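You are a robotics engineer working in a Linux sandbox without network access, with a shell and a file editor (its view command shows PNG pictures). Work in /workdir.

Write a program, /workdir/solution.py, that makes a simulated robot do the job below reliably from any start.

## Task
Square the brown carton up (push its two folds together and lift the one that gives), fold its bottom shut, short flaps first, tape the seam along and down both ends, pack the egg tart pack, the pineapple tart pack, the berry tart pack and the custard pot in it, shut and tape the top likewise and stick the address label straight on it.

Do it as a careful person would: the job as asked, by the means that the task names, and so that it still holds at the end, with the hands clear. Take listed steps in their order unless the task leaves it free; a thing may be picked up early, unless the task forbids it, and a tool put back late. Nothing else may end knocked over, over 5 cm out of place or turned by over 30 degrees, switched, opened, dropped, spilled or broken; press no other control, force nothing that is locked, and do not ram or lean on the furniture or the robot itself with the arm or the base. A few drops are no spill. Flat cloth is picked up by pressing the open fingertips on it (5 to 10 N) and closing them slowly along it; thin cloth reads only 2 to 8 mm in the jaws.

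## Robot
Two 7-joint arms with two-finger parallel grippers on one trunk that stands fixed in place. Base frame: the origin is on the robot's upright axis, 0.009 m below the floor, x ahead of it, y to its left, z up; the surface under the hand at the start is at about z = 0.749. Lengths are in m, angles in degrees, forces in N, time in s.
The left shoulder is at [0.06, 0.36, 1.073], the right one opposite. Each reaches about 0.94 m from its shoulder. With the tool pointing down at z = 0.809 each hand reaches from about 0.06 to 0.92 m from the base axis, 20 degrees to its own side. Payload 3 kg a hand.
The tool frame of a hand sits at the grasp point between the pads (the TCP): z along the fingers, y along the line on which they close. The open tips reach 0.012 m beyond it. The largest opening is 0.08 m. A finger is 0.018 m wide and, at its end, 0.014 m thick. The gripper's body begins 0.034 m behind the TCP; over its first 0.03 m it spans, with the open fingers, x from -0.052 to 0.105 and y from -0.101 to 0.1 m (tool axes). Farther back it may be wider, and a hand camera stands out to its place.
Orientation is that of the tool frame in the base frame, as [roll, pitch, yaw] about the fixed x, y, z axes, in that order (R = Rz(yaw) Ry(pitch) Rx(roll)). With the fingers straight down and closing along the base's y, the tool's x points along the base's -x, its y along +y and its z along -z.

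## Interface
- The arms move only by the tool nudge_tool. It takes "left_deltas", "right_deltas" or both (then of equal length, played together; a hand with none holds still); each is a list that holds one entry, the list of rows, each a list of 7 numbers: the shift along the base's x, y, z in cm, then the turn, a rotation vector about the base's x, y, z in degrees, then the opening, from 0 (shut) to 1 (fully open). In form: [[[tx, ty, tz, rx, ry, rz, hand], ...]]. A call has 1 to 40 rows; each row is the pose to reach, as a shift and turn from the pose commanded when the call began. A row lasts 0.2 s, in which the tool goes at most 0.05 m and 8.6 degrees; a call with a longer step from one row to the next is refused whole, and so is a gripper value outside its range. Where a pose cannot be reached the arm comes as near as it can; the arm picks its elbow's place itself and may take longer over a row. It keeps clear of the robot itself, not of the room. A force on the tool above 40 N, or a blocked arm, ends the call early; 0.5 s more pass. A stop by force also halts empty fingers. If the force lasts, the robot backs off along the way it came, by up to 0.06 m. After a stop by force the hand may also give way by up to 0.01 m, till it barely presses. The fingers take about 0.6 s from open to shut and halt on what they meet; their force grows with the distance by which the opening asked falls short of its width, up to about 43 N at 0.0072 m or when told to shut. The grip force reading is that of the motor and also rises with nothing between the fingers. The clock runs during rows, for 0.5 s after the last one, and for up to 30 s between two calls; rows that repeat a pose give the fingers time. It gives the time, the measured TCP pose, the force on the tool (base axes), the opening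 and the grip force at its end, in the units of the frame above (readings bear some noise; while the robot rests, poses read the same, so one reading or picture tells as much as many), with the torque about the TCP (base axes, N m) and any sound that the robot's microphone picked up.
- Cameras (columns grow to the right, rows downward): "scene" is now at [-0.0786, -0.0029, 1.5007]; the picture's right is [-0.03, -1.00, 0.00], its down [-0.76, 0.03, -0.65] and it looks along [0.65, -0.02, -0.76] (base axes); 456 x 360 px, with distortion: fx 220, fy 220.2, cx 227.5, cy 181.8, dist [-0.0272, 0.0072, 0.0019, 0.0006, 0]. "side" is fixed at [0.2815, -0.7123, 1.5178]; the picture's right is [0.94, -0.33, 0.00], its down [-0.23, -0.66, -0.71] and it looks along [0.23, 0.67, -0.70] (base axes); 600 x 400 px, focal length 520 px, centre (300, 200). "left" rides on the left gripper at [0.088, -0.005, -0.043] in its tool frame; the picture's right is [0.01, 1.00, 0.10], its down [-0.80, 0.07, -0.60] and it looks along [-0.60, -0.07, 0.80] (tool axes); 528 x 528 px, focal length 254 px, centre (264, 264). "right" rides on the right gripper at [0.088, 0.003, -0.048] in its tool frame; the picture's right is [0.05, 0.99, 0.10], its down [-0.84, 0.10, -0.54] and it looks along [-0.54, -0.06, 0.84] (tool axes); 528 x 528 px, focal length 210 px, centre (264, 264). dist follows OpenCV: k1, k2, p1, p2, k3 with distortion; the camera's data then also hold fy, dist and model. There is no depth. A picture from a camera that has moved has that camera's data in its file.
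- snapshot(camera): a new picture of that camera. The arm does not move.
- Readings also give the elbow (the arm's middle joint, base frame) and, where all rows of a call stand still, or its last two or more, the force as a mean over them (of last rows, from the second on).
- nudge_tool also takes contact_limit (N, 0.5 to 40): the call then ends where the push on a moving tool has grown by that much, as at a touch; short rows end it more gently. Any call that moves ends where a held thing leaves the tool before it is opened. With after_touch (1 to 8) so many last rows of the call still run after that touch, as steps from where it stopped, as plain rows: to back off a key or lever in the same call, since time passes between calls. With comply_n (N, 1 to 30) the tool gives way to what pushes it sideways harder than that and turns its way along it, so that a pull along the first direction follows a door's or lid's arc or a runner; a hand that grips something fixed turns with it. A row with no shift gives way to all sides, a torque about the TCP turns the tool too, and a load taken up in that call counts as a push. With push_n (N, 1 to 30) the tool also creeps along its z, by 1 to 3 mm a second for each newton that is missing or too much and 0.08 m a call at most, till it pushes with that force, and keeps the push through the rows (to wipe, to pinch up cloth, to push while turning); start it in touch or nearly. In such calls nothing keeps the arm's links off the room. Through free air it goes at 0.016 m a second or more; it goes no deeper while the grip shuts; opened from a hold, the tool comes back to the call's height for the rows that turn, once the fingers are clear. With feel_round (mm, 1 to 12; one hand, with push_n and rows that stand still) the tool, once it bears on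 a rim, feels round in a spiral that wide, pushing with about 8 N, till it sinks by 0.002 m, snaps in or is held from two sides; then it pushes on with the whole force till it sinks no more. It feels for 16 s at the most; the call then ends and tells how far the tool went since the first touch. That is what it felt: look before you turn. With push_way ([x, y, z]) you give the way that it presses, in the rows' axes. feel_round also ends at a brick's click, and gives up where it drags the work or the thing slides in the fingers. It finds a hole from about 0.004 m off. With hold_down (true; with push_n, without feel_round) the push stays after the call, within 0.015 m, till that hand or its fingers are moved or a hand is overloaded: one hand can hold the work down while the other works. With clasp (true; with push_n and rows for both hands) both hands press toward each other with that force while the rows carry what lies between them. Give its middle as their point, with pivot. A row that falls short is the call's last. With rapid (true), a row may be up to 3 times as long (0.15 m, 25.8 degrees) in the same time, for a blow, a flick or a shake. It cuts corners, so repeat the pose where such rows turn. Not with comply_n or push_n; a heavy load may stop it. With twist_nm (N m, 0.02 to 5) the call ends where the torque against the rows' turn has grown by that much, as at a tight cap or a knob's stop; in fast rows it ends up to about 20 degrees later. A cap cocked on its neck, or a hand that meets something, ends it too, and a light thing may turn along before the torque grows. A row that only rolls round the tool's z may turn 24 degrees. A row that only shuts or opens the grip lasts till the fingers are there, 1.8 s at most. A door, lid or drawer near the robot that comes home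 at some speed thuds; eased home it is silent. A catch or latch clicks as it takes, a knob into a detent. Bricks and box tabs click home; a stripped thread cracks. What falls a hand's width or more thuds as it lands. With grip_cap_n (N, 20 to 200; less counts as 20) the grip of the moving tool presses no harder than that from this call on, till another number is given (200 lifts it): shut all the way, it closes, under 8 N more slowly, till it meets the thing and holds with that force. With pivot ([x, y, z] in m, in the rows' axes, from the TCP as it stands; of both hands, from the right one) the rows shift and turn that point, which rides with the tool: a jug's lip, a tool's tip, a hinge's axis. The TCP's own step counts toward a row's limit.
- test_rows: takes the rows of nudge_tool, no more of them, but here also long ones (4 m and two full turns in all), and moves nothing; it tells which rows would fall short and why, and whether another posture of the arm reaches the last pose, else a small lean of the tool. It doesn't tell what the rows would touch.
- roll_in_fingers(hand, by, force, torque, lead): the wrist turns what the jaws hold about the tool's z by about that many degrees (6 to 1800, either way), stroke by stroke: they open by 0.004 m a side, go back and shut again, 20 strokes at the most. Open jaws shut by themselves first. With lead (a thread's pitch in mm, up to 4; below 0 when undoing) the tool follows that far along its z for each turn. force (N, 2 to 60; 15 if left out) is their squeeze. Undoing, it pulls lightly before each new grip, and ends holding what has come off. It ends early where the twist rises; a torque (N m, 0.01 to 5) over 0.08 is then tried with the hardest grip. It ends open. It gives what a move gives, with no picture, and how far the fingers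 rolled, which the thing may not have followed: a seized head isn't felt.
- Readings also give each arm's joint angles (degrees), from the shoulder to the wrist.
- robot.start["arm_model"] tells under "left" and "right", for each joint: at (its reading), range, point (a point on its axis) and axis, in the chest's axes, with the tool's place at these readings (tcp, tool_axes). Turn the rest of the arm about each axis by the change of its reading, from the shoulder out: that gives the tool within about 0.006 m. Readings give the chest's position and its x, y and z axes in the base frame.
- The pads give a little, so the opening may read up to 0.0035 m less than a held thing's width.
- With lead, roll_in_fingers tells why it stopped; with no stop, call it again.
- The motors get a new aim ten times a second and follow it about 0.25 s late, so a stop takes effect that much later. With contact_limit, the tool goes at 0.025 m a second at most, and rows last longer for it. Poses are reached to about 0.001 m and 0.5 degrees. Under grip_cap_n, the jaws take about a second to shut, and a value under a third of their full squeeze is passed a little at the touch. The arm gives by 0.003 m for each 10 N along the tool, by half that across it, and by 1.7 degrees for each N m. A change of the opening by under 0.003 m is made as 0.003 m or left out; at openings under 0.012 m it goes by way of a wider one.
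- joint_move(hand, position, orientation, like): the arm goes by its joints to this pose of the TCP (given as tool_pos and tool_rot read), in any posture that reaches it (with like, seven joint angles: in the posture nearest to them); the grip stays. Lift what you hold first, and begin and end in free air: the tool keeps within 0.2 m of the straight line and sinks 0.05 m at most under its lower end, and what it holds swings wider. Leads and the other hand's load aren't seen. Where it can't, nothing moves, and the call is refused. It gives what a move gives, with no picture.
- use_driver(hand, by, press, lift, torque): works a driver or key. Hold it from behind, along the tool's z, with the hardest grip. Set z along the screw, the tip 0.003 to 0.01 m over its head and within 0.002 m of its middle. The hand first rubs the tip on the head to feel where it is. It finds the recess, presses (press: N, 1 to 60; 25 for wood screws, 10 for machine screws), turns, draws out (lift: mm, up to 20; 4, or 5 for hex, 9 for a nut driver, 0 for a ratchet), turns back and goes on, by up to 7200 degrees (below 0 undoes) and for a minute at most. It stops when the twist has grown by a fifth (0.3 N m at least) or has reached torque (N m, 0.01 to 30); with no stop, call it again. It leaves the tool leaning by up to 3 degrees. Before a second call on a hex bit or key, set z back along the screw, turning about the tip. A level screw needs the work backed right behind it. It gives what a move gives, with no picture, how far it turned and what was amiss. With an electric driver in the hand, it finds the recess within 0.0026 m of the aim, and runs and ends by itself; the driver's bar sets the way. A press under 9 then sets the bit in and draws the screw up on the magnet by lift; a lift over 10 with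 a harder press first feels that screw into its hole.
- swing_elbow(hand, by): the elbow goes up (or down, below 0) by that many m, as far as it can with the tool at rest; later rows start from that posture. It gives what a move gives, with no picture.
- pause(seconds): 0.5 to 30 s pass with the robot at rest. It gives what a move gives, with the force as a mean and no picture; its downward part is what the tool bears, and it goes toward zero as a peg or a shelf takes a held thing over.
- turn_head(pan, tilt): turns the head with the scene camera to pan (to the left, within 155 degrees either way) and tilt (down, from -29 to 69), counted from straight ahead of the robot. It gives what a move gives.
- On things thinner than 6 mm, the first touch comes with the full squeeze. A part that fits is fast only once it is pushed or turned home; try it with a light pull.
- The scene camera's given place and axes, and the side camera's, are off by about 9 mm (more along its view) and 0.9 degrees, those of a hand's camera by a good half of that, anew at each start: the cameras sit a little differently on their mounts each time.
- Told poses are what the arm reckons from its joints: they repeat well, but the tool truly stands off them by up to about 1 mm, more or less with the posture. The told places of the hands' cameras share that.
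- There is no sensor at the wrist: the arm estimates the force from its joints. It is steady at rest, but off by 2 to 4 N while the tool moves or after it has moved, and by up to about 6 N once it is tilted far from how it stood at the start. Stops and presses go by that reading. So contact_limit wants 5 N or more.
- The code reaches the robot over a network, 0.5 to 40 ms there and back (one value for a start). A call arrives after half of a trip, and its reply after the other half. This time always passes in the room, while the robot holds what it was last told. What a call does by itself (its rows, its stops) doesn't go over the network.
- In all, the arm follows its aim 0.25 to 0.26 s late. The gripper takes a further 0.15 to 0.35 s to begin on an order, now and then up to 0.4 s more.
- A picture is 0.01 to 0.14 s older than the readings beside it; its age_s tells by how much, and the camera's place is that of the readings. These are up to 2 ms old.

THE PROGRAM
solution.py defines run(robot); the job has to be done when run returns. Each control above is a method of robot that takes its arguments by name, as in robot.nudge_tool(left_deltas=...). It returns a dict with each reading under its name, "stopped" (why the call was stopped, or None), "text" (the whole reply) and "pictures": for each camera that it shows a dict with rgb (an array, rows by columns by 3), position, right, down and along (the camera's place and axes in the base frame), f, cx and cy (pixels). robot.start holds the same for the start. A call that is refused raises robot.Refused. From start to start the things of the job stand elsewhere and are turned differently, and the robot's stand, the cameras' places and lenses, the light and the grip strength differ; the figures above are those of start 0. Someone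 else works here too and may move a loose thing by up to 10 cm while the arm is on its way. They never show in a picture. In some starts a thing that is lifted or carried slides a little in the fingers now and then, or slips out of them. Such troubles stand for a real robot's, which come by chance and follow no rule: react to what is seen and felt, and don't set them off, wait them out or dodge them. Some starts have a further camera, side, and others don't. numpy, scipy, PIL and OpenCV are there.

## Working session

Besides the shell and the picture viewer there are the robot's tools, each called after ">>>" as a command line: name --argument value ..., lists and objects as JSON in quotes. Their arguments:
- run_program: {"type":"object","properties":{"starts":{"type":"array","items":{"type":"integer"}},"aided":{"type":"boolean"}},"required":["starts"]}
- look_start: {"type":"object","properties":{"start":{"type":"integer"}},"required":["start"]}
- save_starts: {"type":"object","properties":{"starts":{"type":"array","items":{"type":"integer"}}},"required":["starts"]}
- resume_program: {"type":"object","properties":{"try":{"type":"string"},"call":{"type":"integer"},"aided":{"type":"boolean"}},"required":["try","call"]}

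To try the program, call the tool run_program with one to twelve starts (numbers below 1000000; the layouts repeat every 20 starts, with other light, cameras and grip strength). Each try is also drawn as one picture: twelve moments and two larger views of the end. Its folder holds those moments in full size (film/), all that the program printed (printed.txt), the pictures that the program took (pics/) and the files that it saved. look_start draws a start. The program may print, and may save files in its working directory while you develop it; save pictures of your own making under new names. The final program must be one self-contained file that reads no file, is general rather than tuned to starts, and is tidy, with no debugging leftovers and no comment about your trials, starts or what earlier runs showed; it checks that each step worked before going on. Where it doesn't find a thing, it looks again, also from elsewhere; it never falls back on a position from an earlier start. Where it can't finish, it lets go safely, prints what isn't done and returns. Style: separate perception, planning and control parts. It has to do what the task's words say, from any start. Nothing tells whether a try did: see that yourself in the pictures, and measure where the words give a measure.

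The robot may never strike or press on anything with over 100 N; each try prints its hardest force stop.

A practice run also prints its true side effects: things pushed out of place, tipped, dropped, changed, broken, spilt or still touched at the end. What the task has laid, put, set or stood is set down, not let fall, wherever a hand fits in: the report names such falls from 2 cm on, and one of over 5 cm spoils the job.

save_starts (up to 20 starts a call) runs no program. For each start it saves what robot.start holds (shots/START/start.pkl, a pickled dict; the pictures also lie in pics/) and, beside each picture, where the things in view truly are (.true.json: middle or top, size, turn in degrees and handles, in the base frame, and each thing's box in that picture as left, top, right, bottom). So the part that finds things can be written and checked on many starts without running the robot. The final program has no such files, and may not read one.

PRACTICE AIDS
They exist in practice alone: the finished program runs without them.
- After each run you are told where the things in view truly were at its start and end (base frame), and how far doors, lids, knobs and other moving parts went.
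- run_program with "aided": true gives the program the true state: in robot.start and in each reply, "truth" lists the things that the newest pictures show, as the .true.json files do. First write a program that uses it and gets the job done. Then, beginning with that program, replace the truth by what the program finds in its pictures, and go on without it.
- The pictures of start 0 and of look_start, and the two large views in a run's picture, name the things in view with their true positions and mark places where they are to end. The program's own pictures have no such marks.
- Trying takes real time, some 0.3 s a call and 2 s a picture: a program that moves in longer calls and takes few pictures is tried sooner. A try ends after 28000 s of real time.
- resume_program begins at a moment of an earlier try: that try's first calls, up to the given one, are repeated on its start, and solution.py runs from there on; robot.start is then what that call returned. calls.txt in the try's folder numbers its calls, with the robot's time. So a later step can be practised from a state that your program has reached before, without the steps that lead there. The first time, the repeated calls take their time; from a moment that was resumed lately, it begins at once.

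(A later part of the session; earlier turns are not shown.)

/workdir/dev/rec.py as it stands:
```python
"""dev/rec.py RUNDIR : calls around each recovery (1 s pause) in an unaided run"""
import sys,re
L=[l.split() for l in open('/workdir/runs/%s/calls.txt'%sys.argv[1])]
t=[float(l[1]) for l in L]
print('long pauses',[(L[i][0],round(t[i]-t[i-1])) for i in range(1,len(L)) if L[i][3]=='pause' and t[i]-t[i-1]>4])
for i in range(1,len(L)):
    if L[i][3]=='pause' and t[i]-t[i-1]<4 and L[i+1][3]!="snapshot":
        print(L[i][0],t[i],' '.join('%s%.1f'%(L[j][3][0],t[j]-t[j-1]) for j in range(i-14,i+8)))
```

>>> run_program --starts '[44018,27015,39011,58008,73010,82016]'

```text
start 44018: the program ran to its end; ended at 1224 s after 768 calls; force stops 0; side effects: none; picture: runs/104_start44018/film.png
truly, at the start (base frame, m): brown carton middle [0.512, 0.053, 0.748], turned -96.0 degrees; egg tart pack middle [0.534, 0.258, 0.762], turned 99.0 degrees; brown carton inside top [0.468, 0.058, 0.83], turned -96.0 degrees; pineapple tart pack middle [0.444, 0.27, 0.762], turned -87.0 degrees; berry tart pack middle [0.342, 0.177, 0.762], turned 90.0 degrees; custard pot middle [0.607, 0.272, 0.774], turned -94.0 degrees; address label middle [0.73, -0.329, 0.822], turned -59.0 degrees; folded white t-shirt middle [0.506, 0.525, 0.795], turned -93.0 degrees; brown carton back bottom flap middle [0.406, -0.097, 0.758], turned to 0.0 degrees (shut 90.0, open 0.0); folded white t-shirt middle [0.518, 0.532, 0.775], turned -92.0 degrees; brown carton back wall middle [0.497, -0.106, 0.758], turned to 178.0 degrees (shut 90.0, open 0.0); folded white t-shirt middle [0.513, 0.523, 0.756], turned -95.0 degrees; brown carton front bottom flap middle [0.421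, 0.062, 0.748], turned to 0.0 degrees (shut 90.0, open 0.0); brown carton left bottom flap middle [0.429, 0.102, 0.755], turned to 0.0 degrees (shut 90.0, open 0.0); brown carton left wall middle [0.516, 0.093, 0.755], turned to 2.0 degrees (shut 90.0, open 0.0); brown carton back top flap middle [0.587, -0.115, 0.758], turned to 0.0 degrees (shut 90.0, open 0.0)
truly, at the end (base frame, m): brown carton middle [0.565, 0.054, 0.799], turned -35.0 degrees; egg tart pack middle [0.452, 0.037, 0.77], turned 57.0 degrees; brown carton inside top [0.519, -0.014, 0.754], turned -35.0 degrees; pineapple tart pack middle [0.591, -0.06, 0.77], turned -126.0 degrees; berry tart pack middle [0.521, -0.01, 0.766], turned 56.0 degrees; custard pot middle [0.519, -0.014, 0.809], turned -176.0 degrees; address label middle [0.495, -0.048, 0.851], turned 56.0 degrees; folded white t-shirt middle [0.506, 0.525, 0.795], turned -93.0 degrees
truly, parts that move: brown carton back bottom flap turns from 90 (shut) to 0 (open) degrees: 0 at the start, 0 to 90.3 on the way, 90 at the end; brown carton back wall turns from 90 (shut) to 0 (open) degrees: 178 at the start, 45 to 178 on the way, 90.3 at the end; brown carton front bottom flap turns from 90 (shut) to 0 (open) degrees: 0 at the start, 0 to 90.3 on the way, 90 at the end; brown carton left bottom flap turns from 90 (shut) to 0 (open) degrees: 0 at the start, 0 to 145.5 on the way, 89.7 at the end; brown carton left wall turns from 90 (shut) to 0 (open) degrees: 2 at the start, 2 to 135 on the way, 89.7 at the end; brown carton back top flap turns from 90 (shut) to 0 (open) degrees: 0 at the start, -87.6 to 90.3 on the way, 90.2 at the end; brown carton left top flap turns from 90 (shut) to 0 (open) degrees: 0 at the start,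 0 to 118.4 on the way, 89.9 at the end; brown carton front top flap turns from 90 (shut) to 0 (open) degrees: 0 at the start, -87.1 to 90.3 on the way, 90.2 at the end
Trouble: the work is out of the arms' reach.
The job is done.

start 27015: the program ran to its end; ended at 1184 s after 728 calls; force stops 0; side effects: none; picture: runs/104_start27015/film.png
truly, at the start (base frame, m): brown carton middle [0.508, 0.028, 0.743], turned -82.0 degrees; egg tart pack middle [0.772, 0.046, 0.759], turned -70.0 degrees; brown carton inside top [0.463, 0.022, 0.825], turned -82.0 degrees; pineapple tart pack middle [0.638, 0.278, 0.759], turned -128.0 degrees; berry tart pack middle [0.488, 0.249, 0.759], turned -172.0 degrees; custard pot middle [0.741, 0.325, 0.769], turned 122.0 degrees; address label middle [0.841, -0.251, 0.817], turned -115.0 degrees; brown carton back top flap middle [0.62, -0.118, 0.753], turned to 0.0 degrees (shut 90.0, open 0.0); brown carton back wall middle [0.53, -0.131, 0.753], turned to 178.0 degrees (shut 90.0, open 0.0); brown carton right wall middle [0.536, -0.17, 0.746], turned to 2.0 degrees (shut 90.0, open 0.0); red tape gun middle [0.596, -0.321, 0.771], turned 10.0 degrees; brown carton right bottom flap middle [0.449, -0.183, 0.746], turned to -0.0 degrees (shut 90.0, open 0.0); brown carton back bottom flap middle [0.44, -0.143, 0.753], turned to 0.0 degrees (shut 90.0, open 0.0); folded white t-shirt middle [0.554, 0.518, 0.791], turned -86.0 degrees; brown carton front top flap middle [0.598, 0.041, 0.743], turned to 0.0 degrees (shut 90.0, open 0.0); folded white t-shirt middle [0.564, 0.527, 0.77], turned -85.0 degrees
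truly, at the end (base frame, m): brown carton middle [0.591, 0.024, 0.794], turned -23.0 degrees; egg tart pack middle [0.483, -0.022, 0.767], turned 74.0 degrees; brown carton inside top [0.56, -0.051, 0.749], turned -23.0 degrees; pineapple tart pack middle [0.638, -0.079, 0.767], turned -114.0 degrees; berry tart pack middle [0.562, -0.05, 0.763], turned -112.0 degrees; custard pot middle [0.559, -0.054, 0.807], turned 54.0 degrees; address label middle [0.544, -0.088, 0.847], turned -113.0 degrees
truly, parts that move: brown carton back top flap turns from 90 (shut) to 0 (open) degrees: 0 at the start, -87.8 to 90.3 on the way, 90.2 at the end; brown carton back wall turns from 90 (shut) to 0 (open) degrees: 178 at the start, 45 to 178 on the way, 90.5 at the end; brown carton right wall turns from 90 (shut) to 0 (open) degrees: 2 at the start, 2 to 135 on the way, 89.5 at the end; brown carton right bottom flap turns from 90 (shut) to 0 (open) degrees: -0 at the start, -0 to 145.3 on the way, 89.7 at the end; brown carton back bottom flap turns from 90 (shut) to 0 (open) degrees: 0 at the start, 0 to 90.3 on the way, 90 at the end; brown carton front top flap turns from 90 (shut) to 0 (open) degrees: 0 at the start, -86 to 90.3 on the way, 90.2 at the end; brown carton left top flap turns from 90 (shut) to 0 (open) degrees: 0 at the start, 0 to 117.1 on the way, 89.9 at the end; brown carton left wall turns from 90 (shut) to 0 (open) degrees: 2 at the start, 2 to 135 on the way, 89.5 at the end
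The job is done.

start 39011: the program ran to its end; ended at 1215 s after 720 calls; force stops 0; side effects: none; picture: runs/104_start39011/film.png
truly, at the start (base frame, m): brown carton middle [0.618, 0.074, 0.734], turned -96.0 degrees; egg tart pack middle [0.453, 0.247, 0.75], turned 69.0 degrees; brown carton inside top [0.574, 0.078, 0.816], turned -96.0 degrees; pineapple tart pack middle [0.699, 0.27, 0.75], turned -73.0 degrees; berry tart pack middle [0.545, 0.286, 0.75], turned -76.0 degrees; custard pot middle [0.785, 0.016, 0.76], turned 150.0 degrees; address label middle [0.846, -0.254, 0.808], turned -120.0 degrees; red tape gun middle [0.608, -0.269, 0.762], turned -10.0 degrees; brown carton back wall middle [0.603, -0.085, 0.744], turned to 178.0 degrees (shut 90.0, open 0.0); brown carton back bottom flap middle [0.512, -0.077, 0.744], turned to 0.0 degrees (shut 90.0, open 0.0); brown carton back top flap middle [0.693, -0.094, 0.744], turned to 0.0 degrees (shut 90.0, open 0.0); label feeder middle [0.869, -0.267, 0.77], turned -120.0 degrees; brown carton front bottom flap middle [0.527, 0.083, 0.734], turned to 0.0 degrees (shut 90.0, open 0.0); brown carton front top flap middle [0.709, 0.065, 0.734], turned to 0.0 degrees (shut 90.0, open 0.0); brown carton left bottom flap middle [0.535, 0.122, 0.741], turned to 0.0 degrees (shut 90.0, open 0.0); brown carton left wall middle [0.622, 0.114, 0.741], turned to 2.0 degrees (shut 90.0, open 0.0)
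truly, at the end (base frame, m): brown carton middle [0.591, 0.024, 0.785], turned -22.0 degrees; egg tart pack middle [0.484, -0.019, 0.757], turned 70.0 degrees; brown carton inside top [0.56, -0.051, 0.74], turned -22.0 degrees; pineapple tart pack middle [0.637, -0.08, 0.757], turned 66.0 degrees; berry tart pack middle [0.563, -0.049, 0.753], turned -112.0 degrees; custard pot middle [0.563, -0.049, 0.798], turned 124.0 degrees; address label middle [0.543, -0.09, 0.838], turned -112.0 degrees
truly, parts that move: brown carton back wall turns from 90 (shut) to 0 (open) degrees: 178 at the start, 45 to 178 on the way, 90.4 at the end; brown carton back bottom flap turns from 90 (shut) to 0 (open) degrees: 0 at the start, 0 to 90.3 on the way, 90 at the end; brown carton back top flap turns from 90 (shut) to 0 (open) degrees: 0 at the start, -87.4 to 90.3 on the way, 90.2 at the end; brown carton front bottom flap turns from 90 (shut) to 0 (open) degrees: 0 at the start, 0 to 90.3 on the way, 90 at the end; brown carton front top flap turns from 90 (shut) to 0 (open) degrees: 0 at the start, -86.7 to 90.3 on the way, 90.2 at the end; brown carton left bottom flap turns from 90 (shut) to 0 (open) degrees: 0 at the start, 0 to 145.1 on the way, 89.7 at the end; brown carton left wall turns from 90 (shut) to 0 (open) degrees: 2 at the start, 2 to 135 on the way, 89.6 at the end; brown carton left top flap turns from 90 (shut) to 0 (open) degrees: 0 at the start, 0 to 118.9 on the way, 89.9 at the end
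The job is done.

start 58008: the program ran to its end; ended at 1136 s after 736 calls; force stops 1, the hardest at 44 N; side effects: none; picture: runs/104_start58008/film.png
truly, at the start (base frame, m): brown carton middle [0.537, -0.008, 0.737], turned -125.0 degrees; egg tart pack middle [0.617, 0.232, 0.753], turned -75.0 degrees; brown carton inside top [0.501, 0.018, 0.818], turned -125.0 degrees; pineapple tart pack middle [0.512, 0.262, 0.753], turned -104.0 degrees; berry tart pack middle [0.413, 0.26, 0.753], turned -75.0 degrees; custard pot middle [0.754, 0.169, 0.765], turned -38.0 degrees; address label middle [0.806, -0.339, 0.81], turned -61.0 degrees; brown carton back top flap middle [0.52, -0.191, 0.746], turned to 0.0 degrees (shut 90.0, open 0.0); red tape gun middle [0.568, -0.302, 0.764], turned 23.0 degrees; brown carton front top flap middle [0.612, -0.06, 0.737], turned to 0.0 degrees (shut 90.0, open 0.0); brown carton back wall middle [0.445, -0.138, 0.746], turned to 178.0 degrees (shut 90.0, open 0.0); brown carton left top flap middle [0.632, -0.025, 0.743], turned to 0.0 degrees (shut 90.0, open 0.0); brown carton left wall middle [0.56, 0.025, 0.743], turned to 2.0 degrees (shut 90.0, open 0.0); brown carton back bottom flap middle [0.37, -0.086, 0.746], turned to 0.0 degrees (shut 90.0, open 0.0); brown carton front bottom flap middle [0.463, 0.045, 0.737], turned to 0.0 degrees (shut 90.0, open 0.0); folded white t-shirt middle [0.594, 0.505, 0.784], turned -95.0 degrees
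truly, at the end (base frame, m): brown carton middle [0.594, -0.051, 0.787], turned -48.0 degrees; egg tart pack middle [0.484, -0.045, 0.76], turned 42.0 degrees; brown carton inside top [0.533, -0.106, 0.743], turned -48.0 degrees; pineapple tart pack middle [0.537, -0.104, 0.757], turned -138.0 degrees; berry tart pack middle [0.537, -0.103, 0.793], turned -138.0 degrees; custard pot middle [0.59, -0.165, 0.772], turned 43.0 degrees; address label middle [0.806, -0.339, 0.81], turned -61.0 degrees
truly, parts that move: brown carton back top flap turns from 90 (shut) to 0 (open) degrees: 0 at the start, -87.7 to 25.7 on the way, 5.2 at the end; brown carton front top flap turns from 90 (shut) to 0 (open) degrees: 0 at the start, -87.1 to 28.3 on the way, 5.1 at the end; brown carton back wall turns from 90 (shut) to 0 (open) degrees: 178 at the start, 45 to 178 on the way, 90.1 at the end; brown carton left top flap turns from 90 (shut) to 0 (open) degrees: 0 at the start, 0 to 117.7 on the way, 69.8 at the end; brown carton left wall turns from 90 (shut) to 0 (open) degrees: 2 at the start, 2 to 135 on the way, 89.9 at the end; brown carton back bottom flap turns from 90 (shut) to 0 (open) degrees: 0 at the start, 0 to 90.3 on the way, 90 at the end; brown carton front bottom flap turns from 90 (shut) to 0 (open) degrees: 0 at the start, 0 to 90.3 on the way, 90 at the end; brown carton left bottom flap turns from 90 (shut) to 0 (open) degrees: 0 at the start, 0 to 146.2 on the way, 89.8 at the end
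Trouble: a move was cut short (stopped in row 33 (right hand): the force on the tool passed its limit at 44 N (the readings are from after the stop); the commanded pose is now the measured one).
Trouble: the work is out of the arms' reach.
Trouble: the work is out of the arms' reach.
Trouble: the work is out of the arms' reach.
Trouble: the gun is not back in its place.
Trouble: the gun is not back in its place.
Trouble: the gun is not back in its place.
Trouble: the gun is not back in its place.
Not done: fold the long flaps at the top; tape the top; turn the carton for the label; stick the label on; clear up.

start 73010: the program ran to its end; ended at 1223 s after 727 calls; force stops 0; side effects: none; picture: runs/104_start73010/film.png
truly, at the start (base frame, m): brown carton middle [0.531, -0.017, 0.748], turned -105.0 degrees; egg tart pack middle [0.666, 0.257, 0.762], turned 154.0 degrees; brown carton inside top [0.488, -0.006, 0.83], turned -105.0 degrees; pineapple tart pack middle [0.426, 0.195, 0.762], turned -87.0 degrees; berry tart pack middle [0.527, 0.19, 0.762], turned -81.0 degrees; custard pot middle [0.723, 0.111, 0.774], turned -118.0 degrees; address label middle [0.894, -0.305, 0.821], turned -103.0 degrees; red tape gun middle [0.622, -0.355, 0.775], turned 32.0 degrees; folded white t-shirt middle [0.538, 0.472, 0.795], turned -86.0 degrees; brown carton back top flap middle [0.579, -0.195, 0.757], turned to 0.0 degrees (shut 90.0, open 0.0); folded white t-shirt middle [0.548, 0.481, 0.775], turned -85.0 degrees; folded white t-shirt middle [0.545, 0.471, 0.755], turned -87.0 degrees; brown carton back wall middle [0.491, -0.172, 0.757], turned to 178.0 degrees (shut 90.0, open 0.0); brown carton left bottom flap middle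 [0.457, 0.044, 0.755], turned to 0.0 degrees (shut 90.0, open 0.0); brown carton left wall middle [0.541, 0.022, 0.755], turned to 2.0 degrees (shut 90.0, open 0.0); brown carton front top flap middle [0.62, -0.04, 0.748], turned to 0.0 degrees (shut 90.0, open 0.0)
truly, at the end (base frame, m): brown carton middle [0.591, 0.026, 0.798], turned -22.0 degrees; egg tart pack middle [0.48, -0.014, 0.769], turned -109.0 degrees; brown carton inside top [0.559, -0.05, 0.754], turned -22.0 degrees; pineapple tart pack middle [0.636, -0.076, 0.769], turned -113.0 degrees; berry tart pack middle [0.563, -0.047, 0.766], turned 68.0 degrees; custard pot middle [0.562, -0.046, 0.81], turned -11.0 degrees; address label middle [0.543, -0.088, 0.851], turned -113.0 degrees
truly, parts that move: brown carton back top flap turns from 90 (shut) to 0 (open) degrees: 0 at the start, -89.3 to 90.3 on the way, 90.2 at the end; brown carton back wall turns from 90 (shut) to 0 (open) degrees: 178 at the start, 45 to 178 on the way, 90.5 at the end; brown carton left bottom flap turns from 90 (shut) to 0 (open) degrees: 0 at the start, 0 to 146.4 on the way, 89.7 at the end; brown carton left wall turns from 90 (shut) to 0 (open) degrees: 2 at the start, 2 to 135 on the way, 89.5 at the end; brown carton front top flap turns from 90 (shut) to 0 (open) degrees: 0 at the start, -88.1 to 90.3 on the way, 90.2 at the end; brown carton back bottom flap turns from 90 (shut) to 0 (open) degrees: 0 at the start, 0 to 90.3 on the way, 90 at the end; brown carton left top flap turns from 90 (shut) to 0 (open) degrees: 0 at the start, 0 to 121.3 on the way, 89.9 at the end; brown carton front bottom flap turns from 90 (shut) to 0 (open) degrees: 0 at the start, 0 to 90.3 on the way, 90 at the end
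The job is done.

start 82016: the program ran to its end; ended at 1327 s after 763 calls; force stops 0; side effects: none; picture: runs/104_start82016/film.png
truly, at the start (base frame, m): brown carton middle [0.473, -0.025, 0.738], turned -85.0 degrees; egg tart pack middle [0.32, 0.179, 0.755], turned 76.0 degrees; brown carton inside top [0.428, -0.029, 0.82], turned -85.0 degrees; pineapple tart pack middle [0.437, 0.175, 0.755], turned -5.0 degrees; berry tart pack middle [0.695, -0.012, 0.755], turned 99.0 degrees; custard pot middle [0.549, 0.128, 0.763], turned 94.0 degrees; address label middle [0.735, -0.339, 0.812], turned -105.0 degrees; folded white t-shirt middle [0.473, 0.45, 0.786], turned -88.0 degrees; brown carton back top flap middle [0.578, -0.176, 0.748], turned to 0.0 degrees (shut 90.0, open 0.0); brown carton left top flap middle [0.556, 0.023, 0.745], turned to 0.0 degrees (shut 90.0, open 0.0); brown carton left wall middle [0.469, 0.015, 0.745], turned to 2.0 degrees (shut 90.0, open 0.0); red tape gun middle [0.487, -0.379, 0.766], turned 17.0 degrees; folded white t-shirt middle [0.483, 0.458, 0.765], turned -87.0 degrees; brown carton back wall middle [0.487, -0.184, 0.748], turned to 178.0 degrees (shut 90.0, open 0.0); brown carton right wall middle [0.491, -0.224, 0.741], turned to 2.0 degrees (shut 90.0, open 0.0); label feeder middle [0.76, -0.346, 0.774], turned -105.0 degrees
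truly, at the end (base frame, m): brown carton middle [0.591, 0.025, 0.789], turned -22.0 degrees; egg tart pack middle [0.478, -0.015, 0.762], turned 71.0 degrees; brown carton inside top [0.56, -0.051, 0.744], turned -22.0 degrees; pineapple tart pack middle [0.637, -0.076, 0.762], turned -114.0 degrees; berry tart pack middle [0.564, -0.043, 0.758], turned -112.0 degrees; custard pot middle [0.562, -0.047, 0.803], turned -151.0 degrees; address label middle [0.543, -0.089, 0.841], turned -112.0 degrees; folded white t-shirt middle [0.473, 0.45, 0.786], turned -88.0 degrees
truly, parts that move: brown carton back top flap turns from 90 (shut) to 0 (open) degrees: 0 at the start, -88.1 to 90.3 on the way, 90.2 at the end; brown carton left top flap turns from 90 (shut) to 0 (open) degrees: 0 at the start, 0 to 119.3 on the way, 89.9 at the end; brown carton left wall turns from 90 (shut) to 0 (open) degrees: 2 at the start, 2 to 134.9 on the way, 89.6 at the end; brown carton back wall turns from 90 (shut) to 0 (open) degrees: 178 at the start, 45.1 to 178 on the way, 90.4 at the end; brown carton right wall turns from 90 (shut) to 0 (open) degrees: 2 at the start, 2 to 134.9 on the way, 89.6 at the end; brown carton right bottom flap turns from 90 (shut) to 0 (open) degrees: -0 at the start, -0 to 146.5 on the way, 89.7 at the end; brown carton back bottom flap turns from 90 (shut) to 0 (open) degrees: 0 at the start, 0 to 90.3 on the way, 90 at the end; brown carton front top flap turns from 90 (shut) to 0 (open) degrees: 0 at the start, -88.1 to 90.3 on the way, 90.2 at the end
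The job is done.
```

```bash
cd /workdir; cd dev; python3 ck.py 104; python3 rec.py 104_start58008 | cut -c1-220; python3 rec.py 104_start44018 | cut -c1-220; ls ../runs/104_start58008; ls ../runs/104_start58008/pics | grep png | tail -90 | tr '\n' ' '
```

```text
long pauses [('89', 6), ('181', 8), ('203', 6), ('334', 6), ('505', 8)]
529 871.0 s0.0 s0.1 n5.0 j3.9 j2.4 j1.4 j1.4 p1.0 s0.0 s0.0 s0.0 n8.2 n4.7 n7.3 p1.5 n1.7 j1.8 j1.7 j1.4 j3.7 j2.7 n1.7
551 899.3 p1.0 s0.0 s0.0 s0.0 j3.6 j1.8 p1.0 s0.0 s0.0 p1.6 s0.0 s0.0 s0.1 n2.9 p1.6 j1.9 j1.8 j1.7 n1.3 p1.0 s0.1 s0.0
571 920.8 s0.1 s0.0 s0.0 j2.5 j2.4 j1.8 p1.0 s0.0 s0.0 p1.6 s0.0 s0.0 s0.0 n2.8 p1.6 j1.8 j1.6 j2.3 n2.0 p1.0 s0.0 s0.0
591 941.8 s0.0 s0.0 s0.0 j2.5 j1.6 j1.9 p1.0 s0.0 s0.0 p1.6 s0.0 s0.0 s0.0 n2.0 p1.7 n1.3 j2.2 j2.3 p1.0 s0.0 n3.7 p1.0
613 975.0 s0.0 n2.8 p1.0 s0.0 n1.3 n1.5 j2.0 j1.5 n3.7 n2.9 n1.3 n1.1 p1.0 s0.0 p1.6 j2.2 j2.3 j2.2 j1.7 n2.5 p1.0 s0.0
653 1026.5 p1.0 s0.0 n2.8 p1.0 s0.0 n1.3 n1.5 j1.5 n3.7 n3.1 n1.3 n1.1 p1.0 s0.0 p1.6 j2.3 j2.4 j2.3 j2.3 n1.3 p1.0 s0.0
693 1079.4 p1.0 s0.0 n2.8 p1.0 s0.0 n1.5 n1.5 j1.5 n3.7 n2.7 n2.2 n1.1 p1.0 s0.0 p1.5 j2.2 j2.5 j2.3 j1.6 n2.1 p1.0 s0.0
long pauses [('110', 6), ('174', 8), ('197', 6), ('384', 6), ('554', 8), ('579', 6)]
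222 384.4 n1.9 j2.6 j3.2 p1.0 s0.0 n3.7 p1.0 s0.0 n2.8 p1.0 s0.0 n1.3 n1.5 n1.4 p2.3 j2.4 j2.3 j2.7 n1.3 p1.0 s0.0 s0.1
calls.txt
film
film.png
pics
printed.txt
solution.py
489_left.png 494_right.png 495_left.png 496_scene.png 502_right.png 505_right.png 508_right.png 514_right.png 515_scene.png 517_right.png 524_right.png 529_right.png 530_left.png 531_scene.png 537_left.png 538_right.png 539_scene.png 547_right.png 548_left.png 549_scene.png 551_left.png 552_right.png 553_scene.png 560_left.png 561_right.png 562_scene.png 575_right.png 576_left.png 577_scene.png 581_right.png 582_scene.png 584_left.png 585_right.png 586_scene.png 594_right.png 595_left.png 596_scene.png 601_right.png 602_scene.png 604_left.png 605_right.png 606_scene.png 614_right.png 615_left.png 616_scene.png 621_right.png 622_scene.png 624_left.png 625_right.png 626_scene.png 633_right.png 636_right.png 639_right.png 649_right.png 657_right.png 658_left.png 659_scene.png 664_right.png 665_scene.png 667_left.png 668_right.png 669_scene.png 674_right.png 677_right.png 680_right.png 689_right.png 697_right.png 698_left.png 699_scene.png 704_right.png 705_scene.png 707_left.png 708_right.png 709_scene.png 714_right.png 717_right.png 720_right.png 729_right.png 737_right.png 738_left.png 739_scene.png 744_right.png 745_scene.png 747_left.png 748_right.png 749_scene.png 754_right.png 757_right.png 760_right.png 769_right.png 
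```

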